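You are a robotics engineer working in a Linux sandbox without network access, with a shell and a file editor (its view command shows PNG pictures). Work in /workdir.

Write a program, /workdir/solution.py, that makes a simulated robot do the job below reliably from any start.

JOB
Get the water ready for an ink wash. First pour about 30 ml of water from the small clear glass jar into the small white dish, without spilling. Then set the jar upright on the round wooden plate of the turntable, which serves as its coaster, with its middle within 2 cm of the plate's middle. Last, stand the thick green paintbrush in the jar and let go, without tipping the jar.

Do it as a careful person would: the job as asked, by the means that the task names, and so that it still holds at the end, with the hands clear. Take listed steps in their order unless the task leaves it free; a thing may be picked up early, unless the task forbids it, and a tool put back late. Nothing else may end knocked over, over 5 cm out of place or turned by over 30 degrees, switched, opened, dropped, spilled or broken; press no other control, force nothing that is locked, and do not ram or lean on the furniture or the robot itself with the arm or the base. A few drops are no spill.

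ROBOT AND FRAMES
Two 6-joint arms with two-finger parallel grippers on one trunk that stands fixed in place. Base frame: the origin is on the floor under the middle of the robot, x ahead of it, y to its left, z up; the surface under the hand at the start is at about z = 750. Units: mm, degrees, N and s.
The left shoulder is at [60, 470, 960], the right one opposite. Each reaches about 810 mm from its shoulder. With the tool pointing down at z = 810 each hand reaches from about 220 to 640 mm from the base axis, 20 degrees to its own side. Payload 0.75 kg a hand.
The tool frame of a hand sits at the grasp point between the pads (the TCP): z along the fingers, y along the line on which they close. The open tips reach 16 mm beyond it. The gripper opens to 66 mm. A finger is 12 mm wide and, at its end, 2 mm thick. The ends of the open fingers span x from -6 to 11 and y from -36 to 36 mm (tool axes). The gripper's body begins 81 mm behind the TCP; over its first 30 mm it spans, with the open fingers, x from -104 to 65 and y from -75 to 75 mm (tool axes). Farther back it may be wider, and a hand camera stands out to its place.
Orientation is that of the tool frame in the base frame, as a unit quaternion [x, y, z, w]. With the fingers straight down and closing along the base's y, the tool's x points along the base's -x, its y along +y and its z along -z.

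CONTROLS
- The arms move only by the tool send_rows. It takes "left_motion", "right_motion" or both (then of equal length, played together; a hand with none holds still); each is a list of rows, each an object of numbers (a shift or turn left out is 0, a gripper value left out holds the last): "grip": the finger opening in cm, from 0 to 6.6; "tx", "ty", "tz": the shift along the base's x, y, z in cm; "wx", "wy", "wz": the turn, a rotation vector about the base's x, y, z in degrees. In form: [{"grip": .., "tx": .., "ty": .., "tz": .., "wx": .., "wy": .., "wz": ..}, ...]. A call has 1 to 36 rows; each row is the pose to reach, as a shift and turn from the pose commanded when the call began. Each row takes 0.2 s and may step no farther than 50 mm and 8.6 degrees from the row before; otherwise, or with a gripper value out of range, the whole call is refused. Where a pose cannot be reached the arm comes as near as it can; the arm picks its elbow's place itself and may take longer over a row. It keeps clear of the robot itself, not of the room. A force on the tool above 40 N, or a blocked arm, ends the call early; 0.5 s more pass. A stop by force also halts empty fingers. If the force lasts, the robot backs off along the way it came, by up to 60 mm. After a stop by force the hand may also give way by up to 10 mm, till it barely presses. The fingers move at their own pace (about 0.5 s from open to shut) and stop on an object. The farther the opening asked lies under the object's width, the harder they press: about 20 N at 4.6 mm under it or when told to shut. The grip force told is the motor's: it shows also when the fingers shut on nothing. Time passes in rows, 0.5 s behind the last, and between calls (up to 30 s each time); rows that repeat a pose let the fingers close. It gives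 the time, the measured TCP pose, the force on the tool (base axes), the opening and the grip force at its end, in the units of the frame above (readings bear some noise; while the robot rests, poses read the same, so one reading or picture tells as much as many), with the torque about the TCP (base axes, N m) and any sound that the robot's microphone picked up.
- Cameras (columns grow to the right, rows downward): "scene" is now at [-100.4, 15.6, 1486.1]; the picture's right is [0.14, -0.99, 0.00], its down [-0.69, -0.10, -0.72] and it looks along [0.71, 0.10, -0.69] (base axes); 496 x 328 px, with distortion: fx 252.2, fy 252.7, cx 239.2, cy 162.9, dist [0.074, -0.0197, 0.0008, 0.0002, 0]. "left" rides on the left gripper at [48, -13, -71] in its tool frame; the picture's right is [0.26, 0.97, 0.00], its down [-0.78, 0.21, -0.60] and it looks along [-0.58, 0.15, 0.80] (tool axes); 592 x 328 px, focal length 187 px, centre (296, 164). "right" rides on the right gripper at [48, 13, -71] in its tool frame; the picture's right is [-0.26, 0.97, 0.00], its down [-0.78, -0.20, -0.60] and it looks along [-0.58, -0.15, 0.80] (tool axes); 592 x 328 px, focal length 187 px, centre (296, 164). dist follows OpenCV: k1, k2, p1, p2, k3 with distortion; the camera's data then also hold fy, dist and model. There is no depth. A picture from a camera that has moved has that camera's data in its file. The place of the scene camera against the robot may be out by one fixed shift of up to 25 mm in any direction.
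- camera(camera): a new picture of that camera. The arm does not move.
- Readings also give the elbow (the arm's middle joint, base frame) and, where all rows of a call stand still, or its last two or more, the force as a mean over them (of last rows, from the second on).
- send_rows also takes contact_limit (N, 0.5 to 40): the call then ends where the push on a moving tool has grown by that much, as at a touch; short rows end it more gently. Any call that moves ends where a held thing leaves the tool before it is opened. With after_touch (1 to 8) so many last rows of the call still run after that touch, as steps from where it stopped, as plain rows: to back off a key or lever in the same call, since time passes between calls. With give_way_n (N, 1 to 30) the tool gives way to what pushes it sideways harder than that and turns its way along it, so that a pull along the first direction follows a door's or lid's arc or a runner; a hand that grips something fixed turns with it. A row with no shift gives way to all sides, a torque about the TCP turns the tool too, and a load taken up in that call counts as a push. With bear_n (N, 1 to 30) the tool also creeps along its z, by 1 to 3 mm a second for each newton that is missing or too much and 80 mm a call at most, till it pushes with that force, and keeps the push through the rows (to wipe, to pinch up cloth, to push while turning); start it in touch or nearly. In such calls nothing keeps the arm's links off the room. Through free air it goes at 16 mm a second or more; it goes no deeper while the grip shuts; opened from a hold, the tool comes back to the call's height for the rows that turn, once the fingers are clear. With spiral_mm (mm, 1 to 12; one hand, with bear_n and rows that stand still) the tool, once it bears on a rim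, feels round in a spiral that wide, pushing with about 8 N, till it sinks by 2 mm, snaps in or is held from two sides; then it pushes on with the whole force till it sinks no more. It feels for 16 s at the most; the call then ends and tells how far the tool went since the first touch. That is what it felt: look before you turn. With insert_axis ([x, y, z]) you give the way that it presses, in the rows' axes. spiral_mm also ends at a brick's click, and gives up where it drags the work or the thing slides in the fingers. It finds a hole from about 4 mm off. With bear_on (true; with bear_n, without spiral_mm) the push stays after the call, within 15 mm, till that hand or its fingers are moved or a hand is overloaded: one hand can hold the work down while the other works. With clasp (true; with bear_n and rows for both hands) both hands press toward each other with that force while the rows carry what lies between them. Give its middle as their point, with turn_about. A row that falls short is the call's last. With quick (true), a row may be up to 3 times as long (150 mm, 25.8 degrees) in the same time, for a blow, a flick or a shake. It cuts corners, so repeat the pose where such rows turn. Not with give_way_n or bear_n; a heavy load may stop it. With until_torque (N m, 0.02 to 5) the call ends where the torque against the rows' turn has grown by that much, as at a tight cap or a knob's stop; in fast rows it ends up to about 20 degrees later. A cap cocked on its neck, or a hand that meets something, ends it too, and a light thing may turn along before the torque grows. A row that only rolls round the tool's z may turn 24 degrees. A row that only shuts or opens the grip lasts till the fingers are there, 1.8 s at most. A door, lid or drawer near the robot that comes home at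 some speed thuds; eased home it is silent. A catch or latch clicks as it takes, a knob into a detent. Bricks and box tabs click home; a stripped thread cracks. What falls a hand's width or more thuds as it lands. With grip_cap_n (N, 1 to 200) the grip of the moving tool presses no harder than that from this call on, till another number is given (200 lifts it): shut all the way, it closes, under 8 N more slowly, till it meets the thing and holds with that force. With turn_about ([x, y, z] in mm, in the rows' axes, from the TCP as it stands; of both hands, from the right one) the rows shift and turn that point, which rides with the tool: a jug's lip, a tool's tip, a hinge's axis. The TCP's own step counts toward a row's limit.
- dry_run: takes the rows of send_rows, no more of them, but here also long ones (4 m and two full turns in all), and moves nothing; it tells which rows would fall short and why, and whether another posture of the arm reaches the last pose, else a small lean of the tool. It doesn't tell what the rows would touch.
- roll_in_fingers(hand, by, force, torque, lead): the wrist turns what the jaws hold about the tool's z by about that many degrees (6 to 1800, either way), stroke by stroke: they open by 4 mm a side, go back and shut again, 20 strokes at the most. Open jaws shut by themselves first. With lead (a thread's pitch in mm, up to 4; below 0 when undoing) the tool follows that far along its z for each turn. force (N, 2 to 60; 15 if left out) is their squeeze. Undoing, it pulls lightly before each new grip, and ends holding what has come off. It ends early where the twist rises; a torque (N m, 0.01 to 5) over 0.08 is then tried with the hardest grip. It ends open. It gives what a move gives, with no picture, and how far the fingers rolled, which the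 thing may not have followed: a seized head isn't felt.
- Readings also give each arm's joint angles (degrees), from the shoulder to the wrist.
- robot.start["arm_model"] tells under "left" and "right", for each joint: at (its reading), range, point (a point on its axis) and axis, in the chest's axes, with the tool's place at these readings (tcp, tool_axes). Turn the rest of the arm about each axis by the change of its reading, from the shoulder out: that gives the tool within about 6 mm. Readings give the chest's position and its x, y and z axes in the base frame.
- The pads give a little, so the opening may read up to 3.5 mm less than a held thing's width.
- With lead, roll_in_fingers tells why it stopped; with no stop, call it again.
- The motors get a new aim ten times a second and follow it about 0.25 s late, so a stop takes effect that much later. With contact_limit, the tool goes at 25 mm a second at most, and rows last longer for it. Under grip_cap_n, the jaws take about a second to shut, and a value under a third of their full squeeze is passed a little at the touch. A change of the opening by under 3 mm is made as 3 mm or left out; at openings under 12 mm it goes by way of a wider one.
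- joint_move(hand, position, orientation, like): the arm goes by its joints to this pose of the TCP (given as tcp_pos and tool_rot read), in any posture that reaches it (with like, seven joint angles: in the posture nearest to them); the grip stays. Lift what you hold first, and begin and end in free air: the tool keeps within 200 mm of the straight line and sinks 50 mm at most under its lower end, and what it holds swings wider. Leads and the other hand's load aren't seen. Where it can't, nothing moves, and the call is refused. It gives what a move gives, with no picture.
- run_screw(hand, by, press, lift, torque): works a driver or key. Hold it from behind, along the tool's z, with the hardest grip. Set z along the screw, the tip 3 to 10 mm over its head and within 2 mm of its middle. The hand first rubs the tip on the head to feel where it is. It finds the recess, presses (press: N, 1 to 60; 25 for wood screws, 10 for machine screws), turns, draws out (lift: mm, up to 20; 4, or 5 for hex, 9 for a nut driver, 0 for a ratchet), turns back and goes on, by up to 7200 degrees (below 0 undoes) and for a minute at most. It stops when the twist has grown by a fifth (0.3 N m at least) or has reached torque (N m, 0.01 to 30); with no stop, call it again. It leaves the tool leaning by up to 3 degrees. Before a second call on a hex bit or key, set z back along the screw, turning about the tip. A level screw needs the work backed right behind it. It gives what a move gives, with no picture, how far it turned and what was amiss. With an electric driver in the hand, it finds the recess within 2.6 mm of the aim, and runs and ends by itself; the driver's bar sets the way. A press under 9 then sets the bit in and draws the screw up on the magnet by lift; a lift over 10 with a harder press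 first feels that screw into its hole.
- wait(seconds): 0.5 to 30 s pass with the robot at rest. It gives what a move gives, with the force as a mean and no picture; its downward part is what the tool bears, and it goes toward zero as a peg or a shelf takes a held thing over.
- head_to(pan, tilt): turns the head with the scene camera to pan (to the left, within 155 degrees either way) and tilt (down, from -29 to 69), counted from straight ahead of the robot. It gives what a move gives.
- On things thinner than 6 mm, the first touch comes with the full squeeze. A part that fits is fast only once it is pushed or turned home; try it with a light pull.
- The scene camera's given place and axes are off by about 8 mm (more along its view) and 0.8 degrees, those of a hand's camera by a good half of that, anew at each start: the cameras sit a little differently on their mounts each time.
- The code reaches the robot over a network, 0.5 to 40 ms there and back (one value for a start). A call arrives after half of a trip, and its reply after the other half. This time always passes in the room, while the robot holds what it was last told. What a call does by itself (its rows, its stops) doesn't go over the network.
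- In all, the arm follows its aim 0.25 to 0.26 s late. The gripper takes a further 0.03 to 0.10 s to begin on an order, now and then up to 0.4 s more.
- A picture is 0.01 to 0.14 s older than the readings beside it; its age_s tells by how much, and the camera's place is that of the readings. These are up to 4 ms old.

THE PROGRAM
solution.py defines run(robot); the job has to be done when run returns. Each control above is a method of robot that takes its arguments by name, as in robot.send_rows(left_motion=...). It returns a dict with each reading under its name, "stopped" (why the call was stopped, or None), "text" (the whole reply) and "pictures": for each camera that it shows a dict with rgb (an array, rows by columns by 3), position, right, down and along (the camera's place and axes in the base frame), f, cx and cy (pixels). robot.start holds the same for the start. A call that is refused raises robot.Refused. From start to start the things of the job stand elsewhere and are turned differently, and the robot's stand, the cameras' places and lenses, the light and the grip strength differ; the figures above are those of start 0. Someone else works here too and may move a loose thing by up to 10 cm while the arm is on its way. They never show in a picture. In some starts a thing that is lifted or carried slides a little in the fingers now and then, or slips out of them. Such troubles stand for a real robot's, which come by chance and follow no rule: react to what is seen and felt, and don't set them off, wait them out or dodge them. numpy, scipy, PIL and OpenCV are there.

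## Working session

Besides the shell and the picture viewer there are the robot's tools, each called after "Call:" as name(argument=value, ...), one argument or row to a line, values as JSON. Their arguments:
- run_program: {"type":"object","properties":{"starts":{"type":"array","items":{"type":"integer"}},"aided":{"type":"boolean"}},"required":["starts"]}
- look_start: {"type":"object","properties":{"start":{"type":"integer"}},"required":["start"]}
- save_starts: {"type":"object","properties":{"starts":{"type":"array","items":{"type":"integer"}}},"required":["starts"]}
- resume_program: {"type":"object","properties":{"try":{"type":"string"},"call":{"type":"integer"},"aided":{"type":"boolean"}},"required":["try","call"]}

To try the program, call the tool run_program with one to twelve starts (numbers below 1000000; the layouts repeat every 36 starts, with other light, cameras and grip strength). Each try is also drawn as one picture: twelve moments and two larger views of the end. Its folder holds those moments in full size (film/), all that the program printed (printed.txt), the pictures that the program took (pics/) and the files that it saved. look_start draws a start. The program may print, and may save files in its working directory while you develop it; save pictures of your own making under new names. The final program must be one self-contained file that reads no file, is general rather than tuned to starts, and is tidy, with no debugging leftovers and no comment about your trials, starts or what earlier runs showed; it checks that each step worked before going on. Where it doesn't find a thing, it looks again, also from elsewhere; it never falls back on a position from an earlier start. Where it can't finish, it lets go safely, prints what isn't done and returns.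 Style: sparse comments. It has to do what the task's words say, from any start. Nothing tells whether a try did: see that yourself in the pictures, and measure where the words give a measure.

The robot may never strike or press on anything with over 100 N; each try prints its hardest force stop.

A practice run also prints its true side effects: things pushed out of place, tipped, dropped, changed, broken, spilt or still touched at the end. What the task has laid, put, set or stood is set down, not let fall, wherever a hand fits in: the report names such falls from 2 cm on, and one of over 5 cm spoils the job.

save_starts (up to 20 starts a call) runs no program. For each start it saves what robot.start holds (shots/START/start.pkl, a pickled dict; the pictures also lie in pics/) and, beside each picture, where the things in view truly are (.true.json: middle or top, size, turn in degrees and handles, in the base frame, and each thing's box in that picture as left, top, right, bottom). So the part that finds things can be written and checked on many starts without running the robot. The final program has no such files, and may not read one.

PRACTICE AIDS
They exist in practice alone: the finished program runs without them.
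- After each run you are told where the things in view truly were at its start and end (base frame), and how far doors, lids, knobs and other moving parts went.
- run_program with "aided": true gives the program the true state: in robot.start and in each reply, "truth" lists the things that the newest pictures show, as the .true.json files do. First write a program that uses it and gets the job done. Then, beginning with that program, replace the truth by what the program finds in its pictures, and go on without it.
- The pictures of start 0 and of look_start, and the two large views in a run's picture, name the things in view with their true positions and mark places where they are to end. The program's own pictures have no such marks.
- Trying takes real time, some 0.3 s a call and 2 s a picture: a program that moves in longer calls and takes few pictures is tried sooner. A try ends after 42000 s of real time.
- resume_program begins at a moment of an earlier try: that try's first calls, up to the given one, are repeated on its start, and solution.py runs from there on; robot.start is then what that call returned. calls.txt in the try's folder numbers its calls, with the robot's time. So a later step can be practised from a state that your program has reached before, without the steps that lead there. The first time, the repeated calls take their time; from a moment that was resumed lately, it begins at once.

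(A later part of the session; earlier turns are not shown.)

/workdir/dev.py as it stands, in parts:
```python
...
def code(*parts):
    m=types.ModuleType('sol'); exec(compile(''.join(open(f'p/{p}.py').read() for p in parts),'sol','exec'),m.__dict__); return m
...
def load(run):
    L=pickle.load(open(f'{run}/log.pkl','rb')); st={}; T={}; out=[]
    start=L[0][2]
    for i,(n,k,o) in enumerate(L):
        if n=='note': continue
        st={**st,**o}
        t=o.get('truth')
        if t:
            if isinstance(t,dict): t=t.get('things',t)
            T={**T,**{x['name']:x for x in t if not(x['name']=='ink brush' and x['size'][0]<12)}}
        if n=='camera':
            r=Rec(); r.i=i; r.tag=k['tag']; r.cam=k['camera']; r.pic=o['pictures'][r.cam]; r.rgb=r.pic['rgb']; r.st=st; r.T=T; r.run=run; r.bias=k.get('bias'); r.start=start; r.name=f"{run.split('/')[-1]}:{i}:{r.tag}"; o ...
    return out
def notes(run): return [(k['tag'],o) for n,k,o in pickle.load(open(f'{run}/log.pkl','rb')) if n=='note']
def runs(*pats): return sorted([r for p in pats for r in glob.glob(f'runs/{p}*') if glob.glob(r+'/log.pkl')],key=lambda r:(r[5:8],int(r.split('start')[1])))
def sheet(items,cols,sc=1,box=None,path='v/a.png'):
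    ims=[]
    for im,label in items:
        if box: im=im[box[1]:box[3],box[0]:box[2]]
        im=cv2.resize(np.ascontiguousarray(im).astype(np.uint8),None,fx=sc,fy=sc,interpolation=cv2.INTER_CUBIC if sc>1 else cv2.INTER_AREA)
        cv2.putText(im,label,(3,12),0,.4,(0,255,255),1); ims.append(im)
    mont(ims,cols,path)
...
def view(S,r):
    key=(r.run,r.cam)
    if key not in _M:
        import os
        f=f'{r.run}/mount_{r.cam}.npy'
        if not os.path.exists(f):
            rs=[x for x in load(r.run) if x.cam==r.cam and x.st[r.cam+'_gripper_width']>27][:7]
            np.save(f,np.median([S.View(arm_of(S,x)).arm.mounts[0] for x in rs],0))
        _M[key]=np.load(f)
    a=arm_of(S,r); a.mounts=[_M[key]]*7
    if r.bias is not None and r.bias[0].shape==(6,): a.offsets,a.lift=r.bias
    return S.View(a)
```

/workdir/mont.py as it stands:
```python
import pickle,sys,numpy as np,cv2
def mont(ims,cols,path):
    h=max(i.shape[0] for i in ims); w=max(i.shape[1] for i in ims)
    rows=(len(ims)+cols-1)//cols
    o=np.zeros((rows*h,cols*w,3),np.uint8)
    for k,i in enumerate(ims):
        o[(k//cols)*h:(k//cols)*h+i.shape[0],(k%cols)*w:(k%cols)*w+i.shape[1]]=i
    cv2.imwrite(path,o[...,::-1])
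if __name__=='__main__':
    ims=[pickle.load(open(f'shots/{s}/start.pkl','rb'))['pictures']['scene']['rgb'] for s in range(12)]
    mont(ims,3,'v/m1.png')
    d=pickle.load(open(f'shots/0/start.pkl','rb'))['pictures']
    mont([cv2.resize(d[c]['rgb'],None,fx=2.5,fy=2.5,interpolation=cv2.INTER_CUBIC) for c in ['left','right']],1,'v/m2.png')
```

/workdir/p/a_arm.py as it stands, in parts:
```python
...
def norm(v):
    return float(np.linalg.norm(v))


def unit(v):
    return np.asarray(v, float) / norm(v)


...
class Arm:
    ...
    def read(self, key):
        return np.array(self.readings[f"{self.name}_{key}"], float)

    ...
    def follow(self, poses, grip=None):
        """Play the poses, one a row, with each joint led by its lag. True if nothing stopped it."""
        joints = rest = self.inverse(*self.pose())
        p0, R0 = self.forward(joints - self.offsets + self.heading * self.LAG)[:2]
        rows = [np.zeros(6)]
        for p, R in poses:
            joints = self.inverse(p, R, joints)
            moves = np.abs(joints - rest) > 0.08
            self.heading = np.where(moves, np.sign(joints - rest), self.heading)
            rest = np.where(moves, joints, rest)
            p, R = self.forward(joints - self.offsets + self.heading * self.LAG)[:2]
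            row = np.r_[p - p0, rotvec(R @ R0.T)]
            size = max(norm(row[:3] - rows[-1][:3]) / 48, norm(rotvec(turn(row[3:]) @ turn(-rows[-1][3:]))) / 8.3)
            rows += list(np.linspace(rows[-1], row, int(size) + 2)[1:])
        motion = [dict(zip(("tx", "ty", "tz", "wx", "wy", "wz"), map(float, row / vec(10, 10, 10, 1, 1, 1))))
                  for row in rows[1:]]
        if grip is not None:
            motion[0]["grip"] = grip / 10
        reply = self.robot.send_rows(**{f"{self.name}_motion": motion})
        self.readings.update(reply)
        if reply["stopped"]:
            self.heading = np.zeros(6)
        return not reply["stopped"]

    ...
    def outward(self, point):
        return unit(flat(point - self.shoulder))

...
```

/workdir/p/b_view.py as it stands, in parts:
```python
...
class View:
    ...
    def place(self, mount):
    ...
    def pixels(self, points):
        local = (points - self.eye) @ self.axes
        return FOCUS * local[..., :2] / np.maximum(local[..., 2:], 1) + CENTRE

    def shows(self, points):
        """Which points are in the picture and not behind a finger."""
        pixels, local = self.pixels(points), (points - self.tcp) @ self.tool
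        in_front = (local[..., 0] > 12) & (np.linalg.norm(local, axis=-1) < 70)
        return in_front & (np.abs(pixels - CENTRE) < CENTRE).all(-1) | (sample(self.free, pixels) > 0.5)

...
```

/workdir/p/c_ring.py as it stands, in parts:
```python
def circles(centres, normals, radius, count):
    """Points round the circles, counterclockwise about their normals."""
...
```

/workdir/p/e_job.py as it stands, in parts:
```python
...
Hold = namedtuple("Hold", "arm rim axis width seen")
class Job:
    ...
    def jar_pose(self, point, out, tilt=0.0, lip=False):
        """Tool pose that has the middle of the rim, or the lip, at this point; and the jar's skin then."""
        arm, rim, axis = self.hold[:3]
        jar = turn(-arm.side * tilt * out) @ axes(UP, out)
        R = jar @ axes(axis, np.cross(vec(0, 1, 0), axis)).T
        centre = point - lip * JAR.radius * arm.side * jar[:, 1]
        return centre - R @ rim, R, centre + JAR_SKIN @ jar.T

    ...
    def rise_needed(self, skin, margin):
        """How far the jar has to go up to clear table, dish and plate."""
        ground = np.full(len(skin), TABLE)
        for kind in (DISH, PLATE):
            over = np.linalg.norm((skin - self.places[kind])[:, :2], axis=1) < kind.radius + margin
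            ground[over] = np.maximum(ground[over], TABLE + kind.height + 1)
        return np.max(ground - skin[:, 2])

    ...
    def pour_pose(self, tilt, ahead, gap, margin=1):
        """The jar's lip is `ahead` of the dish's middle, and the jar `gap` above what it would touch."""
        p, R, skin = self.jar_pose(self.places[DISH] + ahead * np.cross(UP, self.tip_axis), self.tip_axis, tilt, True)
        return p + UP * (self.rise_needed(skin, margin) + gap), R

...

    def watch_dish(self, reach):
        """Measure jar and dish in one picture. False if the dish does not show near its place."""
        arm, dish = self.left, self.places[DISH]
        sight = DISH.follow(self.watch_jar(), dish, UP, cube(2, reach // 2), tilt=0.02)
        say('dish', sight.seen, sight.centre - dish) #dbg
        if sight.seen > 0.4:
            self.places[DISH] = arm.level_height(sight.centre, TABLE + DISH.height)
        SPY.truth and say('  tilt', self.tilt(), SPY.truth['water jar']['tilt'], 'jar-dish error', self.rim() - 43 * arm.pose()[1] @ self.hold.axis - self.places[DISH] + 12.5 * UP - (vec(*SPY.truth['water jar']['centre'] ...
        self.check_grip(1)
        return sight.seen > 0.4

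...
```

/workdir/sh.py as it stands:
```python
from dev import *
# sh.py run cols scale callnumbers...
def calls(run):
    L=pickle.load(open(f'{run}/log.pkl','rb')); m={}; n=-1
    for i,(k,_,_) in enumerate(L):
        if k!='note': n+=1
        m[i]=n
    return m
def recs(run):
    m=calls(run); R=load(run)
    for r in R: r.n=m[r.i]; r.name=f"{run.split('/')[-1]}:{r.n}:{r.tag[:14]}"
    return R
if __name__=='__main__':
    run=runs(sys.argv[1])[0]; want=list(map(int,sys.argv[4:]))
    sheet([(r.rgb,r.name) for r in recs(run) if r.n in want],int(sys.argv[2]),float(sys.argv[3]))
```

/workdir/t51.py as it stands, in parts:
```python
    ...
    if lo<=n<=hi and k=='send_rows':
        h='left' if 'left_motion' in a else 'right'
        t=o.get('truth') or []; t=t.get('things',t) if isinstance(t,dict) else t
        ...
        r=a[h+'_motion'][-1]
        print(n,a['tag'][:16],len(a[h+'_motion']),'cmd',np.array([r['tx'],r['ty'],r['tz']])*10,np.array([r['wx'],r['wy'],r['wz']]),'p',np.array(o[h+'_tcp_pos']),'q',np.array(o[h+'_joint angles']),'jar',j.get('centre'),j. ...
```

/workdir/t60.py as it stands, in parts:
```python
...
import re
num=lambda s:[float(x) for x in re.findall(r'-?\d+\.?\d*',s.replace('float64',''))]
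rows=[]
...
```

```bash
cd /workdir && cat > t61.py <<'E'
from dev import *
import re
num=lambda s:[float(x) for x in re.findall(r'-?\d+\.?\d*',s.replace('float64',''))]
for run in runs(*sys.argv[1:]):
    L=pickle.load(open(run+'/log.pkl','rb')); n=-1; last=None; moves=[]
    for k,a,o in L:
        if k=='note':
            if '] in ' in o: last=None
            if '] held' in o:
                v=num(o)
                if last and (v[4]-last[4]>3.2 or abs(v[9]-last[9])>0.35):
                    print(run[5:],int(v[0]),'L' if v[3]>0 else 'R','rimz %.1f->%.1f'%(last[4],v[4]),'flare %.0f->%.0f'%(abs(last[6]),abs(v[6])),'w',last[9],v[9],'jar',last[-4:],v[-4:],moves)
                last=v; moves=[]
            continue
        n+=1
        if k=='send_rows':
            h='left' if 'left_motion' in a else 'right'
            moves.append((a['tag'][:9],int(o[h+'_tcp_pos'][2]),o[h+'_gripper_width']))
E
python3 t61.py 026 028 029 031 032 033 034 | cut -c1-330
```

```text
026_start77 34 L rimz -10.6->-11.4 flare 17->17 w 5.8 5.2 jar [626.0, 135.0, 808.0, 2.0] [563.0, 165.0, 833.0, 6.0] [('go<carry', 873, 5.8), ('go<carry', 882, 5.2), ('go<carry', 879, 5.2)]
026_start80 34 L rimz -4.3->-3.1 flare 12->10 w 4.9 4.5 jar [549.0, 122.0, 807.0, 3.0] [438.0, 170.0, 831.0, 2.0] [('go<carry', 879, 4.9), ('go<carry', 890, 4.5), ('go<carry', 879, 4.5)]
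026_start81 115 R rimz -11.0->7.3 flare 17->3 w 4.5 3.3 jar [361.0, 87.0, 809.0, 3.0] [402.0, 34.0, 845.0, 15.0] [('go<carry', 898, 4.5), ('go<carry', 906, 9.0), ('go<carry', 906, 3.3), ('go<carry', 905, 3.3)]
026_start86 29 L rimz -10.1->-10.5 flare 16->17 w 4.6 4.2 jar [408.0, 146.0, 805.0, 2.0] [311.0, 252.0, 837.0, 1.0] [('go<carry', 869, 4.6), ('go<carry', 872, 4.6), ('go<carry', 875, 4.2)]
026_start87 43 L rimz -9.6->-9.0 flare 17->15 w 4.8 4.3 jar [528.0, 249.0, 851.0, 36.0] [510.0, 204.0, 831.0, 2.0] [('dip<pour', 866, 4.3), ('go<carry', 876, 4.3)]
028_start87 41 L rimz -8.8->-10.1 flare 16->17 w 4.6 4.2 jar [521.0, 240.0, 833.0, 44.0] [528.0, 250.0, 852.0, 36.0] [('go<dip', 859, 4.6), ('go<dip', 855, 4.6), ('go<dip', 858, 4.6), ('dip<pour', 901, 4.2)]
028_start90 82 R rimz -10.2->1.0 flare 17->11 w 4.5 4.5 jar [410.0, 88.0, 795.0, 2.0] [410.0, 94.0, 796.0, 4.0] [('go<take_j', 844, 4.5)]
028_start92 32 L rimz -4.3->0.4 flare 13->8 w 5.8 5.4 jar [490.0, 52.0, 795.0, 2.0] [486.0, 49.0, 806.0, 6.0] [('go<take_j', 848, 5.4), ('go<take_j', 857, 5.4)]
028_start93 35 L rimz -9.9->-10.0 flare 16->17 w 4.4 3.9 jar [502.0, 143.0, 837.0, 0.0] [530.0, 190.0, 860.0, 27.0] [('dip<pour', 902, 3.9)]
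028_start95 34 L rimz -10.2->-11.7 flare 17->18 w 5.4 5.0 jar [535.0, 242.0, 853.0, 28.0] [527.0, 228.0, 830.0, 43.0] [('dip<pour', 873, 5.0)]
028_start95 41 L rimz -12.4->-10.9 flare 19->17 w 5.0 4.3 jar [535.0, 237.0, 851.0, 36.0] [513.0, 188.0, 833.0, 3.0] [('dip<pour', 859, 4.3), ('go<carry', 871, 4.3)]
029_start100 32 L rimz -6.8->-5.2 flare 16->15 w 5.1 4.3 jar [545.0, 171.0, 828.0, 3.0] [573.0, 216.0, 863.0, 31.0] [('dip<pour', 908, 4.3)]
029_start100 82 R rimz -11.2->-8.8 flare 17->15 w 5.1 4.7 jar [431.0, 46.0, 795.0, 1.0] [432.0, 45.0, 809.0, 1.0] [('go<take_j', 835, 5.1), ('go<take_j', 845, 4.7)]
029_start101 78 R rimz -14.1->-10.0 flare 19->16 w 4.8 4.8 jar [394.0, 79.0, 795.0, 1.0] [393.0, 76.0, 804.0, 2.0] [('go<take_j', 835, 4.8), ('go<take_j', 840, 4.8)]
029_start102 40 L rimz -11.2->-12.6 flare 18->18 w 5.0 4.2 jar [421.0, 149.0, 828.0, 44.0] [425.0, 156.0, 849.0, 36.0] [('go<dip', 853, 5.0), ('go<dip', 850, 5.0), ('go<dip', 849, 5.0), ('dip<pour', 892, 4.2)]
029_start103 63 L rimz -12.9->-13.0 flare 18->18 w 5.2 4.8 jar [343.0, 226.0, 830.0, 44.0] [343.0, 225.0, 810.0, 49.0] [('go<dip', 846, 4.8)]
029_start103 65 L rimz -13.0->-12.7 flare 18->19 w 4.8 4.4 jar [343.0, 225.0, 810.0, 49.0] [349.0, 235.0, 853.0, 36.0] [('dip<pour', 893, 4.4)]
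029_start107 82 R rimz -10.0->-11.3 flare 17->17 w 5.3 4.3 jar [385.0, 54.0, 810.0, 3.0] [467.0, -101.0, 862.0, 1.0] [('go<carry', 901, 5.3), ('go<carry', 901, 5.3), ('go<carry', 907, 4.3)]
029_start109 83 L rimz -10.1->-11.5 flare 16->17 w 4.2 3.8 jar [535.0, 237.0, 830.0, 48.0] [541.0, 247.0, 854.0, 35.0] [('go<dip', 858, 4.2), ('dip<pour', 902, 3.8)]
029_start110 34 L rimz -10.4->-10.6 flare 17->18 w 4.7 4.1 jar [492.0, 242.0, 858.0, 28.0] [482.0, 224.0, 829.0, 44.0] [('dip<pour', 879, 4.1)]
029_start110 79 R rimz -11.4->0.6 flare 17->24 w 4.3 5.9 jar [395.0, 51.0, 809.0, 3.0] [375.0, 74.0, 802.0, 15.0] [('go<carry', 898, 5.9)]
031_start87 38 L rimz -9.9->-10.9 flare 17->17 w 4.9 4.3 jar [522.0, 239.0, 834.0, 44.0] [529.0, 250.0, 851.0, 36.0] [('go<dip', 858, 4.9), ('dip<pour', 899, 4.3)]
031_start109 33 L rimz -6.6->-6.9 flare 13->14 w 5.1 4.5 jar [517.0, 208.0, 832.0, 1.0] [545.0, 248.0, 858.0, 28.0] [('dip<pour', 908, 4.5)]
031_start109 74 L rimz -12.7->-12.9 flare 17->17 w 3.8 4.2 jar [404.0, 61.0, 795.0, 2.0] [403.0, 63.0, 805.0, 2.0] [('go<take_j', 845, 4.2)]
031_start109 82 L rimz -12.5->-11.0 flare 17->17 w 4.2 3.8 jar [539.0, 250.0, 860.0, 29.0] [536.0, 236.0, 830.0, 48.0] [('dip<pour', 874, 3.8)]
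031_start110 32 L rimz -8.9->-8.7 flare 16->16 w 4.7 4.1 jar [409.0, 36.0, 809.0, 2.0] [466.0, 190.0, 855.0, 2.0] [('go<carry', 893, 4.7), ('go<carry', 895, 4.7), ('go<carry', 894, 4.1)]
031_start300 85 R rimz -11.9->-10.8 flare 18->17 w 4.2 3.8 jar [393.0, 64.0, 808.0, 3.0] [408.0, -97.0, 859.0, 1.0] [('go<carry', 888, 4.2), ('go<carry', 895, 4.2), ('go<carry', 894, 3.8)]
031_start306 27 L rimz -9.6->3.0 flare 16->13 w 4.9 4.6 jar [518.0, 153.0, 795.0, 1.0] [514.0, 149.0, 795.0, 1.0] [('go<take_j', 850, 4.6)]
031_start306 29 L rimz 3.0->9.4 flare 13->2 w 4.6 3.8 jar [514.0, 149.0, 795.0, 1.0] [512.0, 145.0, 799.0, 11.0] [('go<carry', 859, 3.8)]
031_start306 31 L rimz 9.4->10.5 flare 2->2 w 3.8 3.4 jar [512.0, 145.0, 799.0, 11.0] [514.0, 145.0, 810.0, 4.0] [('go<carry', 866, 3.4)]
031_start306 74 L rimz -8.2->-9.6 flare 15->16 w 4.6 4.2 jar [520.0, 272.0, 858.0, 27.0] [510.0, 256.0, 828.0, 43.0] [('dip<pour', 886, 4.2)]
031_start307 78 R rimz -12.4->-8.8 flare 16->15 w 5.5 5.5 jar [415.0, 85.0, 795.0, 2.0] [414.0, 87.0, 811.0, 2.0] [('go<take_j', 833, 5.5), ('go<take_j', 848, 5.5)]
032_start77 44 L rimz -15.4->-14.0 flare 20->18 w 5.2 4.7 jar [508.0, 249.0, 844.0, 36.0] [501.0, 199.0, 832.0, 5.0] [('dip<pour', 870, 4.7), ('go<carry', 878, 4.7)]
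032_start80 31 L rimz -11.5->-10.5 flare 16->16 w 4.4 4.0 jar [550.0, 127.0, 803.0, 2.0] [443.0, 169.0, 827.0, 3.0] [('go<carry', 870, 4.4), ('go<carry', 886, 4.0), ('go<carry', 871, 4.0)]
032_start301 44 L rimz -11.4->-10.7 flare 18->17 w 5.0 4.5 jar [374.0, 220.0, 853.0, 34.0] [349.0, 176.0, 838.0, 2.0] [('dip<pour', 866, 4.5), ('go<carry', 884, 4.5)]
032_start303 82 R rimz -10.4->-1.7 flare 14->5 w 4.6 4.2 jar [448.0, 5.0, 808.0, 3.0] [470.0, -133.0, 845.0, 15.0] [('go<carry', 897, 4.6), ('go<carry', 901, 4.6), ('go<carry', 905, 4.2), ('go<carry', 903, 4.2)]
033_start58 77 R rimz -11.1->-7.2 flare 16->11 w 5.1 7.4 jar [446.0, 13.0, 795.0, 2.0] [444.0, 17.0, 795.0, 2.0] [('go<take_j', 841, 7.4)]
033_start58 79 R rimz -7.2->9.5 flare 11->0 w 7.4 4.3 jar [444.0, 17.0, 795.0, 2.0] [444.0, 22.0, 834.0, 11.0] [('go<carry', 889, 4.3)]
033_start77 80 R rimz -8.5->7.8 flare 17->9 w 5.4 3.8 jar [414.0, 31.0, 795.0, 2.0] [411.0, 40.0, 797.0, 7.0] [('go<take_j', 846, 5.2), ('go<take_j', 858, 3.8)]
033_start77 82 R rimz 7.8->11.2 flare 9->2 w 3.8 3.6 jar [411.0, 40.0, 797.0, 7.0] [413.0, 40.0, 806.0, 8.0] [('go<carry', 868, 3.6)]
033_start303 37 L rimz -7.4->-7.6 flare 13->13 w 5.3 4.9 jar [515.0, 207.0, 832.0, 1.0] [533.0, 254.0, 858.0, 28.0] [('dip<pour', 909, 4.9)]
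033_start303 86 R rimz -1.6->2.3 flare 8->14 w 4.9 4.6 jar [452.0, 19.0, 808.0, 2.0] [482.0, -154.0, 871.0, 19.0] [('go<carry', 901, 4.9), ('go<carry', 910, 4.9), ('go<carry', 906, 4.6)]
033_start304 28 L rimz -14.0->-8.7 flare 16->17 w 4.5 4.5 jar [558.0, 93.0, 795.0, 2.0] [559.0, 93.0, 809.0, 2.0] [('go<take_j', 834, 4.5), ('go<take_j', 844, 4.5)]
034_start77 32 L rimz -14.8->-12.6 flare 19->17 w 5.8 5.2 jar [628.0, 135.0, 809.0, 2.0] [561.0, 167.0, 830.0, 5.0] [('go<carry', 872, 5.8), ('go<carry', 880, 5.2), ('go<carry', 875, 5.2)]
034_start77 41 L rimz -9.9->-10.3 flare 18->18 w 5.2 4.7 jar [502.0, 242.0, 825.0, 45.0] [512.0, 252.0, 850.0, 34.0] [('go<dip', 871, 5.2), ('dip<pour', 914, 4.7)]
034_start77 83 R rimz -10.7->-7.4 flare 17->16 w 5.2 5.0 jar [409.0, 42.0, 807.0, 3.0] [462.0, -27.0, 854.0, 1.0] [('go<carry', 899, 5.2), ('go<carry', 899, 5.0)]
034_start306 42 L rimz -11.2->-11.3 flare 17->17 w 4.6 4.2 jar [523.0, 267.0, 849.0, 35.0] [505.0, 218.0, 834.0, 2.0] [('dip<pour', 869, 4.2), ('go<carry', 877, 4.2)]
034_start307 38 L rimz -13.1->-9.3 flare 18->17 w 5.0 4.5 jar [533.0, 328.0, 827.0, 45.0] [536.0, 341.0, 849.0, 35.0] [('go<dip', 861, 5.0), ('dip<pour', 904, 4.5)]
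034_start307 81 R rimz -20.6->-14.4 flare 17->14 w 6.0 6.0 jar [412.0, 93.0, 810.0, 2.0] [522.0, -46.0, 852.0, 2.0] [('go<carry', 883, 6.0), ('go<carry', 890, 6.0), ('go<carry', 890, 6.0)]
```

```bash
cd /workdir && cat > t62.py <<'E'
import json,glob,numpy as np
np.set_printoptions(precision=0,suppress=True,linewidth=200)
rows=[]
for s in range(36):
    T={}
    for f in glob.glob(f'shots/{s}/**/*.true.json',recursive=True):
        t=json.load(open(f)); t=t.get('things',t) if isinstance(t,dict) else t
        for x in t: T[x['name']]=x
    if not T: print(s,'none'); continue
    g=lambda n:np.array(T[n]['centre'][:2]) if n in T else np.full(2,np.nan)
    P,J,D,B=g('turntable plate'),g('water jar'),g('mixing dish'),g('ink brush')
    L,R=np.array([60,470]),np.array([60,-470]); n=np.linalg.norm
    print(s,'P',P,'L%.0f R%.0f'%(n(P-L),n(P-R)),'J',J,'L%.0f'%n(J-L),'D',D,'L%.0f'%n(D-L),'PD %.0f JD %.0f JP %.0f'%(n(P-D),n(J-D),n(J-P)),'B',B)
print(list(T))
E
python3 t62.py; cat t40.py
```

```text
0 P [470. -50.] L662 R587 J [446. 110.] L528 D [560. 257.] L543 PD 320 JD 186 JP 162 B [ 470. -200.]
1 P [ 470. -100.] L702 R552 J [373. 127.] L464 D [558. 302.] L526 PD 412 JD 255 JP 247 B [ 470. -250.]
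2 P [ 470. -100.] L702 R552 J [408.  38.] L555 D [510. 286.] L486 PD 388 JD 268 JP 151 B [ 470. -250.]
3 P [420. -50.] L632 R553 J [337. 164.] L413 D [511. 272.] L493 PD 335 JD 205 JP 230 B [ 420. -200.]
4 P [ 470. -100.] L702 R552 J [360.  80.] L492 D [578. 336.] L535 PD 449 JD 336 JP 211 B [ 470. -250.]
5 P [ 520. -100.] L732 R590 J [629. 137.] L659 D [528. 305.] L496 PD 405 JD 196 JP 261 B [ 520. -250.]
6 P [ 470. -100.] L702 R552 J [412.  49.] L549 D [366. 220.] L395 PD 336 JD 177 JP 160 B [ 470. -250.]
7 P [ 520. -100.] L732 R590 J [518.  61.] L614 D [576. 248.] L562 PD 352 JD 196 JP 161 B [ 520. -250.]
8 P [ 470. -100.] L702 R552 J [552. 129.] L599 D [495. 264.] L481 PD 365 JD 147 JP 243 B [ 470. -250.]
9 P [470. -50.] L662 R587 J [479.  96.] L562 D [536. 228.] L534 PD 286 JD 144 JP 146 B [ 470. -200.]
10 P [ 470. -150.] L743 R520 J [492.  65.] L592 D [506. 271.] L488 PD 423 JD 206 JP 216 B [ 470. -300.]
11 P [ 470. -100.] L702 R552 J [550.  73.] L631 D [398. 314.] L372 PD 420 JD 285 JP 191 B [ 470. -250.]
12 P [ 420. -100.] L674 R516 J [467.  70.] L571 D [372. 345.] L336 PD 448 JD 291 JP 176 B [ 420. -250.]
13 P [ 470. -100.] L702 R552 J [577. 110.] L630 D [401. 268.] L396 PD 374 JD 237 JP 236 B [ 470. -250.]
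14 P [420. -50.] L632 R553 J [411. 146.] L478 D [359. 347.] L323 PD 402 JD 208 JP 196 B [ 420. -200.]
15 P [ 470. -150.] L743 R520 J [402.  96.] L507 D [547. 302.] L515 PD 459 JD 252 JP 255 B [ 470. -300.]
16 P [ 470. -100.] L702 R552 J [559.  96.] L624 D [423. 292.] L404 PD 395 JD 239 JP 215 B [ 470. -250.]
17 P [470. -50.] L662 R587 J [377. 104.] L484 D [487. 263.] L475 PD 313 JD 193 JP 180 B [ 470. -200.]
18 P [520. -50.] L694 R623 J [519. 156.] L556 D [534. 320.] L497 PD 370 JD 165 JP 206 B [ 520. -200.]
19 P [520. -50.] L694 R623 J [582. 249.] L567 D [545. 396.] L491 PD 447 JD 152 JP 305 B [ 520. -200.]
20 P [ 470. -150.] L743 R520 J [488.  59.] L593 D [525. 208.] L534 PD 362 JD 154 JP 210 B [ 470. -300.]
21 P [ 470. -100.] L702 R552 J [551.  87.] L623 D [551. 234.] L545 PD 344 JD 147 JP 204 B [ 470. -250.]
22 P [ 470. -150.] L743 R520 J [444. 154.] L497 D [455. 290.] L434 PD 440 JD 136 JP 305 B [ 470. -300.]
23 P [ 520. -100.] L732 R590 J [496. 102.] L571 D [550. 289.] L522 PD 390 JD 195 JP 203 B [ 520. -250.]
24 P [ 470. -100.] L702 R552 J [527. 107.] L591 D [477. 230.] L481 PD 330 JD 133 JP 215 B [ 470. -250.]
25 P [ 470. -100.] L702 R552 J [376. 141.] L456 D [471. 328.] L435 PD 428 JD 210 JP 259 B [ 470. -250.]
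26 P [470. -50.] L662 R587 J [573. 146.] L607 D [371. 346.] L335 PD 408 JD 284 JP 221 B [ 470. -200.]
27 P [ 420. -100.] L674 R516 J [338. 121.] L446 D [494.  99.] L571 PD 212 JD 158 JP 236 B [ 420. -250.]
28 P [ 520. -100.] L732 R590 J [429. 172.] L474 D [583. 265.] L562 PD 370 JD 180 JP 287 B [ 520. -250.]
29 P [520. -50.] L694 R623 J [570.  94.] L634 D [542. 245.] L532 PD 296 JD 154 JP 152 B [ 520. -200.]
30 P [ 470. -100.] L702 R552 J [435.  83.] L539 D [460. 202.] L481 PD 302 JD 122 JP 186 B [ 470. -250.]
31 P [420. -50.] L632 R553 J [470. 159.] L515 D [379. 284.] L369 PD 337 JD 155 JP 215 B [ 420. -200.]
32 P [ 470. -150.] L743 R520 J [436.  77.] L544 D [574. 304.] L540 PD 466 JD 266 JP 230 B [ 470. -300.]
33 P [ 420. -150.] L717 R482 J [322. 125.] L433 D [431. 242.] L435 PD 392 JD 160 JP 292 B [ 420. -300.]
34 P [ 420. -150.] L717 R482 J [375.  97.] L488 D [509. 245.] L502 PD 405 JD 200 JP 251 B [ 420. -300.]
35 P [ 470. -100.] L702 R552 J [374. 143.] L453 D [388. 323.] L359 PD 431 JD 181 JP 261 B [ 470. -250.]
['water jar', 'mixing dish', 'turntable', 'ink brush', 'turntable plate']
from sh import *
for run in runs(*sys.argv[1:]):
    L=pickle.load(open(run+'/log.pkl','rb')); n=-1; last=None; out=[]
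    for k,a,o in L:
        if k=='note': continue
        n+=1
        t=o.get('truth') or []; t=t.get('things',t) if isinstance(t,dict) else t
        for x in t:
            if x['name']=='turntable':
                v=x.get('turn',x.get('yaw'))
                if last is None: keys=x
                if last is not None and v!=last: out.append(f"{n}:{a['tag'][:9]}:{v+90:.0f}")
                last=v
    print(run[5:],' '.join(out))
print(keys)
```

```bash
cd /workdir && cat > t63.py <<'E'
from dev import *
tot=0
for run in runs(*sys.argv[1:]):
    L=pickle.load(open(run+'/log.pkl','rb')); n=-1; last={}; out=[]; tot+=1; held=False
    for k,a,o in L:
        if k=='note': continue
        n+=1
        t=o.get('truth') or []; t=t.get('things',t) if isinstance(t,dict) else t
        for x in t:
            nm=x['name']; c=np.array(x['centre'])
            if nm=='ink brush' and x['size'][0]<12: continue
            if nm in last:
                d=np.linalg.norm((c-last[nm][0])[:2]); tag=a.get('tag','')
                if d>15 and (nm in('mixing dish','turntable') or (abs(c[2]-last[nm][0][2])<2 and c[2]<800 and not any(w in tag+last[nm][2] for w in('carry','take','touch','release','pinch')))): out.append(f"{nm} {last[nm][1]}-{n} {last[nm][2]}|{tag} {last[nm][0]}->{c}")
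            last[nm]=(c,n,a.get('tag',''))
    if out: print(run[5:],out)
print(tot)
E
python3 t63.py 019 02 03 | cut -c1-300; python3 t40.py 033 034 | cut -c1-200; python3 - <<'E'
import pickle,numpy as np
s=pickle.load(open('/workdir/shots/0/start.pkl','rb')); m=s['arm_model']['left']
for k in m: print(k,np.round(m[k],2).tolist())
E
```

```text
033_start58 118:touch_dow:2 119:touch_dow:4 120:touch_dow:7 121:release<s:8 122:release<s:9
033_start77 122:touch_dow:-4 123:touch_dow:-6 124:release<s:-5 125:release<s:-4 178:go<place_:2 179:go<place_:35 181:release<p:37 182:release<p:36
033_start109 88:touch_dow:-1 89:touch_dow:-3 90:release<s:-2
033_start300 98:touch_dow:-2
033_start302 85:touch_dow:-1 86:touch_dow:-3 87:release<s:-2
033_start303 92:touch_dow:-3 93:touch_dow:-6 94:release<s:-5
033_start304 87:touch_dow:1 88:touch_dow:0
033_start305 86:touch_dow:4 87:release<s:5
033_start308 86:touch_dow:-1 87:touch_dow:-2 102:go<take_j:-3 110:touch_dow:-5 111:touch_dow:-8
033_start309 88:touch_dow:-2 89:touch_dow:-3
034_start77 90:touch_dow:-2 91:touch_dow:-6 92:release<s:-5
034_start92 86:touch_dow:-2 87:touch_dow:-4 88:release<s:-3
034_start300 98:touch_dow:-1
034_start303 87:touch_dow:-4 88:touch_dow:-9
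034_start306 
034_start307 85:touch_dow:-3 86:release<s:-4 102:take_jar<:-5 104:go<take_j:-4 118:see_brush:2
034_start310 87:touch_dow:3 88:touch_dow:2
034_start311 86:touch_dow:3 87:touch_dow:6
{'name': 'turntable', 'top': [520.0, -100.0, 795.0], 'size': [156.0, 156.0], 'yaw': -90.0}
at [50.01, 7.53, 0.0, 69.55, 0.0, 103.58, 49.87]
range [[-175.0, 175.0], [-104.0, 70.0], [0.0, 0.0], [2.0, 178.0], [-175.0, 175.0], [-105.0, 126.0], [-175.0, 175.0]]
point [[60.0, 470.0, -48.0], [60.0, 470.0, 0.0], [60.0, 470.0, 0.0], [123.2, 394.7, 289.6], [248.5, 245.3, 334.4], [311.1, 170.6, 356.7], [310.3, 171.6, 252.0]]
axis [[0.0, 0.0, -1.0], [0.77, 0.64, 0.0], [0.0, 0.0, 0.0], [0.77, 0.64, 0.0], [-0.63, 0.75, -0.22], [0.77, 0.64, 0.0], [0.01, -0.01, 1.0]]Traceback (most recent call last):
  File "/workdir/t63.py", line 10, in <module>
    nm=x['name']; c=np.array(x['centre'])
                             ~^^^^^^^^^^
KeyError: 'centre'
Traceback (most recent call last):
  File "<stdin>", line 3, in <module>
numpy._core._exceptions._UFuncOutputCastingError: Cannot cast ufunc 'multiply' output from dtype('float64') to dtype('bool') with casting rule 'same_kind'
```

```bash
cd /workdir && sed -i "s/c=np.array(x\['centre'\])/c=np.array(x.get('centre',x.get('top')))/" t63.py && python3 t63.py 019 02 03 | cut -c1-300; python3 - <<'E'
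import pickle,numpy as np,json,glob
s=pickle.load(open('/workdir/shots/0/start.pkl','rb')); m=s['arm_model']['left']
P=np.array(m['point']); print(np.linalg.norm(np.diff(P,axis=0),axis=1), np.linalg.norm(P[5]-P[1]), m['tcp'], m.get('tool_axes'))
print(open(glob.glob('/workdir/shots/27/**/*scene.true.json',recursive=True)[0]).read().replace('\n','').replace('  ',''))
E
```

```text
023_start63 ['mixing dish 72-73 take_jar<pour|take_jar<pour [494.  99. 765.]->[512. 100. 765.]']
023_start99 ['turntable 117-118 go<dip|dip<pour [ 420. -102.  795.]->[ 416. -119.  795.]', 'turntable plate 117-118 go<dip|dip<pour [ 420. -102.  788.]->[ 416. -119.  788.]']
126
[ 48.           0.         305.83081924 200.0687132   99.98069814
 104.70783161] 529.0807688812739 [309.7, 172.4, 157.0] [[-1.0, 0.0017, 0.0066], [0.0018, 1.0, 0.0087], [-0.0066, 0.0088, -0.9999]]
{"time_s": 0.0, "things": [{"name": "water jar", "centre": [338.0, 121.0, 794.0], "size": [70.0, 70.0, 88.0], "yaw": 48.0, "tilt": 0, "foot_top_z": [750.0, 838.0], "box": [205, 190, 224, 215]}, {"name": "mixing dish", "centre": [494.0, 99.0, 765.0], "size": [90.0, 88.0, 29.0], "yaw": 2.0, "tilt": 0, "foot_top_z": [750.0, 779.0], "box": [214, 168, 233, 184]}, {"name": "turntable", "top": [420.0, -100.0, 795.0], "size": [156.0, 156.0], "yaw": -90.0}, {"name": "ink brush", "centre": [420.0, -250.0, 756.0], "size": [15.0, 15.0, 190.0], "yaw": -90.0, "tilt": 92, "foot_top_z": [744.0, 769.0], "box": [298, 178, 305, 213]}, {"name": "turntable plate", "centre": [420.0, -100.0, 788.0], "handles": [[314.0, -100.0, 788.0]], "moves": "turns", "axis": [0.0, 0.0, 1.0], "pivot": [420.0, -100.0, 750.0], "now": -0.0, "shut_open": [0.0, 360.0], "box": [242, 168, 294, 212]}]}
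```

```bash
cd /workdir && cat > t63.py <<'E'
from dev import *
tot=0
for run in runs(*sys.argv[1:]):
    L=pickle.load(open(run+'/log.pkl','rb')); n=-1; last={}; out=[]; tot+=1; shut=-1
    for k,a,o in L:
        if k=='note': continue
        n+=1
        if min(o.get('left_gripper_width',66),o.get('right_gripper_width',66))<20: shut=n+1
        t=o.get('truth') or []; t=t.get('things',t) if isinstance(t,dict) else t
        for x in t:
            nm=x['name']; c=np.array(x.get('centre',x.get('top')))
            if nm=='ink brush' and x['size'][0]<12: continue
            if nm in last:
                d=np.linalg.norm((c-last[nm][0])[:2]); tag=a.get('tag','')
                if d>15 and shut<last[nm][1]: out.append(f"{nm} {last[nm][1]}-{n} {last[nm][2]}|{tag} {last[nm][0]}->{c}")
            last[nm]=(c,n,a.get('tag',''))
    if out: print(run[5:],out)
print(tot)
E
python3 t63.py 01 02 03 | cut -c1-300
```

```text
Traceback (most recent call last):
  File "/workdir/t63.py", line 5, in <module>
    for k,a,o in L:
        ^^^^^
ValueError: not enough values to unpack (expected 3, got 2)
```

```bash
cd /workdir && python3 t63.py 016 017 018 019 02 03 | cut -c1-300
```

```text
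037_start313 ['water jar 87-88 release<set_down|jar_offset<place_jar [457. -95. 843.]->[ 445. -124.  830.]']
136
```

```bash
cd /workdir && cat > t64.py <<'E'
from sh import *
it=[]
for r,lo in (('025_start207',28),('026_start81',28),('029_start103',27),('031_start303',31),('037_start303',29),('037_start303',60),('029_start109',125),('031_start110',81),('034_start306',83),('029_start110',81)):
    R=[x for x in recs('runs/'+r) if x.n>lo and 'approach' in x.tag]
    x=R[0]; it.append((x.rgb,x.name))
sheet(it,3,1.0)
E
rm -f v/a.png; python3 t64.py
```

```text
Traceback (most recent call last):
  File "/workdir/t64.py", line 5, in <module>
    x=R[0]; it.append((x.rgb,x.name))
      ~^^^
IndexError: list index out of range
```

View /workdir/v/a.png

```text
The path /workdir/v/a.png does not exist. Please provide a valid path.
```

```bash
cd /workdir && sed -i "s/and 'approach' in x.tag\]/and x.tag.startswith('search')]/; s/x=R\[0\]; it.append((x.rgb,x.name))/it+=[(x.rgb[:230,130:530],x.name) for x in R[1:2]]/; s/sheet(it,3,1.0)/sheet(it,3,1.3)/" t64.py; rm -f v/a.png; python3 t64.py
```

```text
(no output)
```

View /workdir/v/a.png

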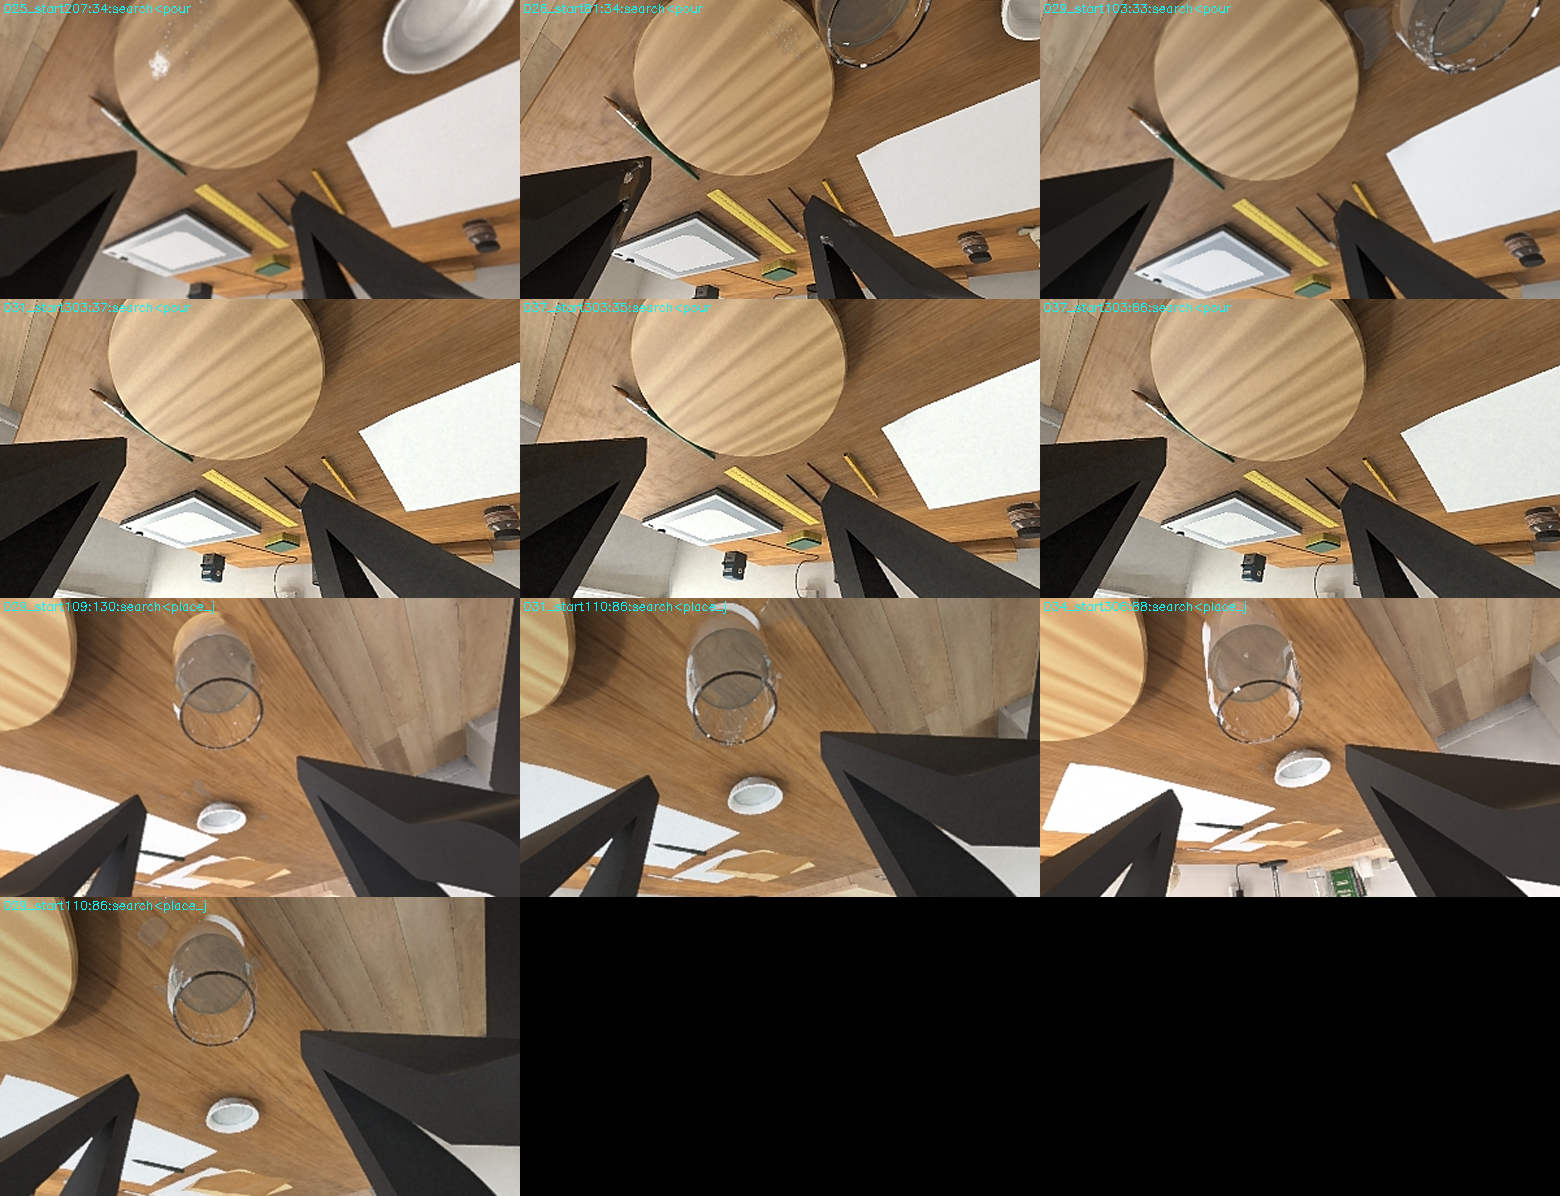

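```bash
cd /workdir && cat > t65.py <<'E'
from dev import *
import re
num=lambda s:[float(x) for x in re.findall(r'-?\d+\.?\d*',s.replace('float64',''))]
A=[]
for run in runs(*sys.argv[1:]):
    cur=[]
    for k,o in notes(run):
        if '] yaw' in o: cur=[]
        if '] dish' in o:
            cur.append(num(o)[1:])
            if len(cur)==3: A.append(cur)
A=np.array(A); print(A.shape)
for i in range(3): print(i,'seen',np.percentile(A[:,i,0],(0,10,50)).round(2),'mean',A[:,i,1:].mean(0),'sd',A[:,i,1:].std(0),'max',np.abs(A[:,i,1:]).max(0))
B=A[:,1,1:]+A[:,2,1:]; print('2+3',B.mean(0),B.std(0),np.abs(B).max(0))
E
python3 t65.py 028 029 031 032 033 034
cat > t66.py <<'E'
from sh import *
S=code('a_arm','b_view','c_ring','d_brush','e_job')
import re
num=lambda s:[float(x) for x in re.findall(r'-?\d+\.?\d*',s.replace('float64',''))]
run=runs('034_start300')[0]
r=[x for x in recs(run) if 'watch_dish' in x.tag][0]; v=view(S,r); arm=v.arm
J=S.Job.__new__(S.Job); J.left=arm; J.hold=S.Hold(arm,np.array([-4,26.5,-10.]),S.unit([-23,-16.5,-50]),4.6,1)
J.places={S.DISH:np.array([500,260,777.]),S.PLATE:np.array([470,-100,794.])}; J.tip_axis=arm.outward(J.places[S.DISH])
mount=np.median(arm.mounts,0)
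for tilt in (0,10,20,28,35,40,44,48):
    out=[]
    for ahead in (-90,-75,-60,-50,-40,-30,-22,-15,0):
        p,R=J.pour_pose(tilt,ahead,9,5)
        skin=J.jar_pose(J.places[S.DISH]+ahead*np.cross(S.UP,J.tip_axis),J.tip_axis,tilt,True)[2]; low=skin[:,2].min()+J.rise_needed(skin,5)+9-750
        v.tcp,v.tool=p,R; v.place(mount); c=S.circles(J.places[S.DISH],S.UP,44.5,96); sh=v.shows(c)
        hull=cv2.convexHull(np.float32(v.pixels(p+(skin+S.UP*(J.rise_needed(skin,5)+9)-p))))
        free=np.array([cv2.pointPolygonTest(hull,tuple(map(float,q)),False)<0 for q in v.pixels(c)])
        out.append('%4d: h%2.0f %3.0f/%3.0f%%'%(ahead,low,100*sh.mean(),100*(sh&free).mean()))
    print(tilt,' '.join(out))
E
python3 t66.py
```

```text
(59, 3, 4)
0 seen [0.5 0.7 0.9] mean [ 2.7 -4.3  4. ] sd [3.6 3.4 1.4] max [12.2 10.7  7.4]
1 seen [0.5 0.6 0.7] mean [ 1.3  1.8 -0.7] sd [1.4 2.2 1.6] max [4.3 7.5 3.6]
2 seen [0.3 0.3 0.5] mean [ 0.1  0.3 -1.5] sd [1.3 0.9 3.3] max [ 4.7  2.2 18.6]
2+3 [ 1.4  2.1 -2.1] [2.  2.7 3.7] [ 5.6  9.6 19.8]
0  -90: h 9  65/ 65%  -75: h 9  68/ 56%  -60: h 9  81/ 56%  -50: h37 100/ 67%  -40: h37 100/ 61%  -30: h37 100/ 55%  -22: h37 100/ 52%  -15: h37 100/ 50%    0: h37 100/ 45%
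10  -90: h 9  53/ 53%  -75: h 9  53/ 53%  -60: h 9  58/ 46%  -50: h 9  64/ 45%  -40: h28  90/ 60%  -30: h37 100/ 65%  -22: h37 100/ 59%  -15: h37 100/ 57%    0: h37 100/ 51%
20  -90: h 9  54/ 54%  -75: h 9  43/ 43%  -60: h 9  48/ 48%  -50: h 9  52/ 43%  -40: h 9  56/ 41%  -30: h20  71/ 46%  -22: h37  92/ 61%  -15: h37 100/ 66%    0: h37 100/ 57%
28  -90: h 9  48/ 48%  -75: h 9  39/ 39%  -60: h 9  40/ 40%  -50: h 9  44/ 44%  -40: h 9  48/ 39%  -30: h 9  55/ 41%  -22: h18  64/ 44%  -15: h32  75/ 48%    0: h37 100/ 64%
35  -90: h 9  27/ 27%  -75: h 9  27/ 27%  -60: h 9  29/ 29%  -50: h 9  36/ 36%  -40: h 9  42/ 38%  -30: h 9  47/ 36%  -22: h10  52/ 38%  -15: h20  59/ 41%    0: h37  80/ 51%
40  -90: h 9  20/ 20%  -75: h 9  20/ 20%  -60: h 9  21/ 21%  -50: h 9  26/ 26%  -40: h 9  34/ 34%  -30: h 9  43/ 35%  -22: h 9  48/ 36%  -15: h14  54/ 39%    0: h32  70/ 47%
44  -90: h 9  16/ 16%  -75: h 9  16/ 16%  -60: h 9  17/ 17%  -50: h 9  20/ 20%  -40: h 9  26/ 26%  -30: h 9  39/ 32%  -22: h 9  44/ 33%  -15: h13  49/ 35%    0: h28  64/ 44%
48  -90: h 9  14/ 14%  -75: h 9  15/ 15%  -60: h 9  15/ 15%  -50: h 9  15/ 15%  -40: h 9  20/ 20%  -30: h 9  28/ 24%  -22: h 9  38/ 29%  -15: h11  46/ 34%    0: h25  58/ 41%
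```

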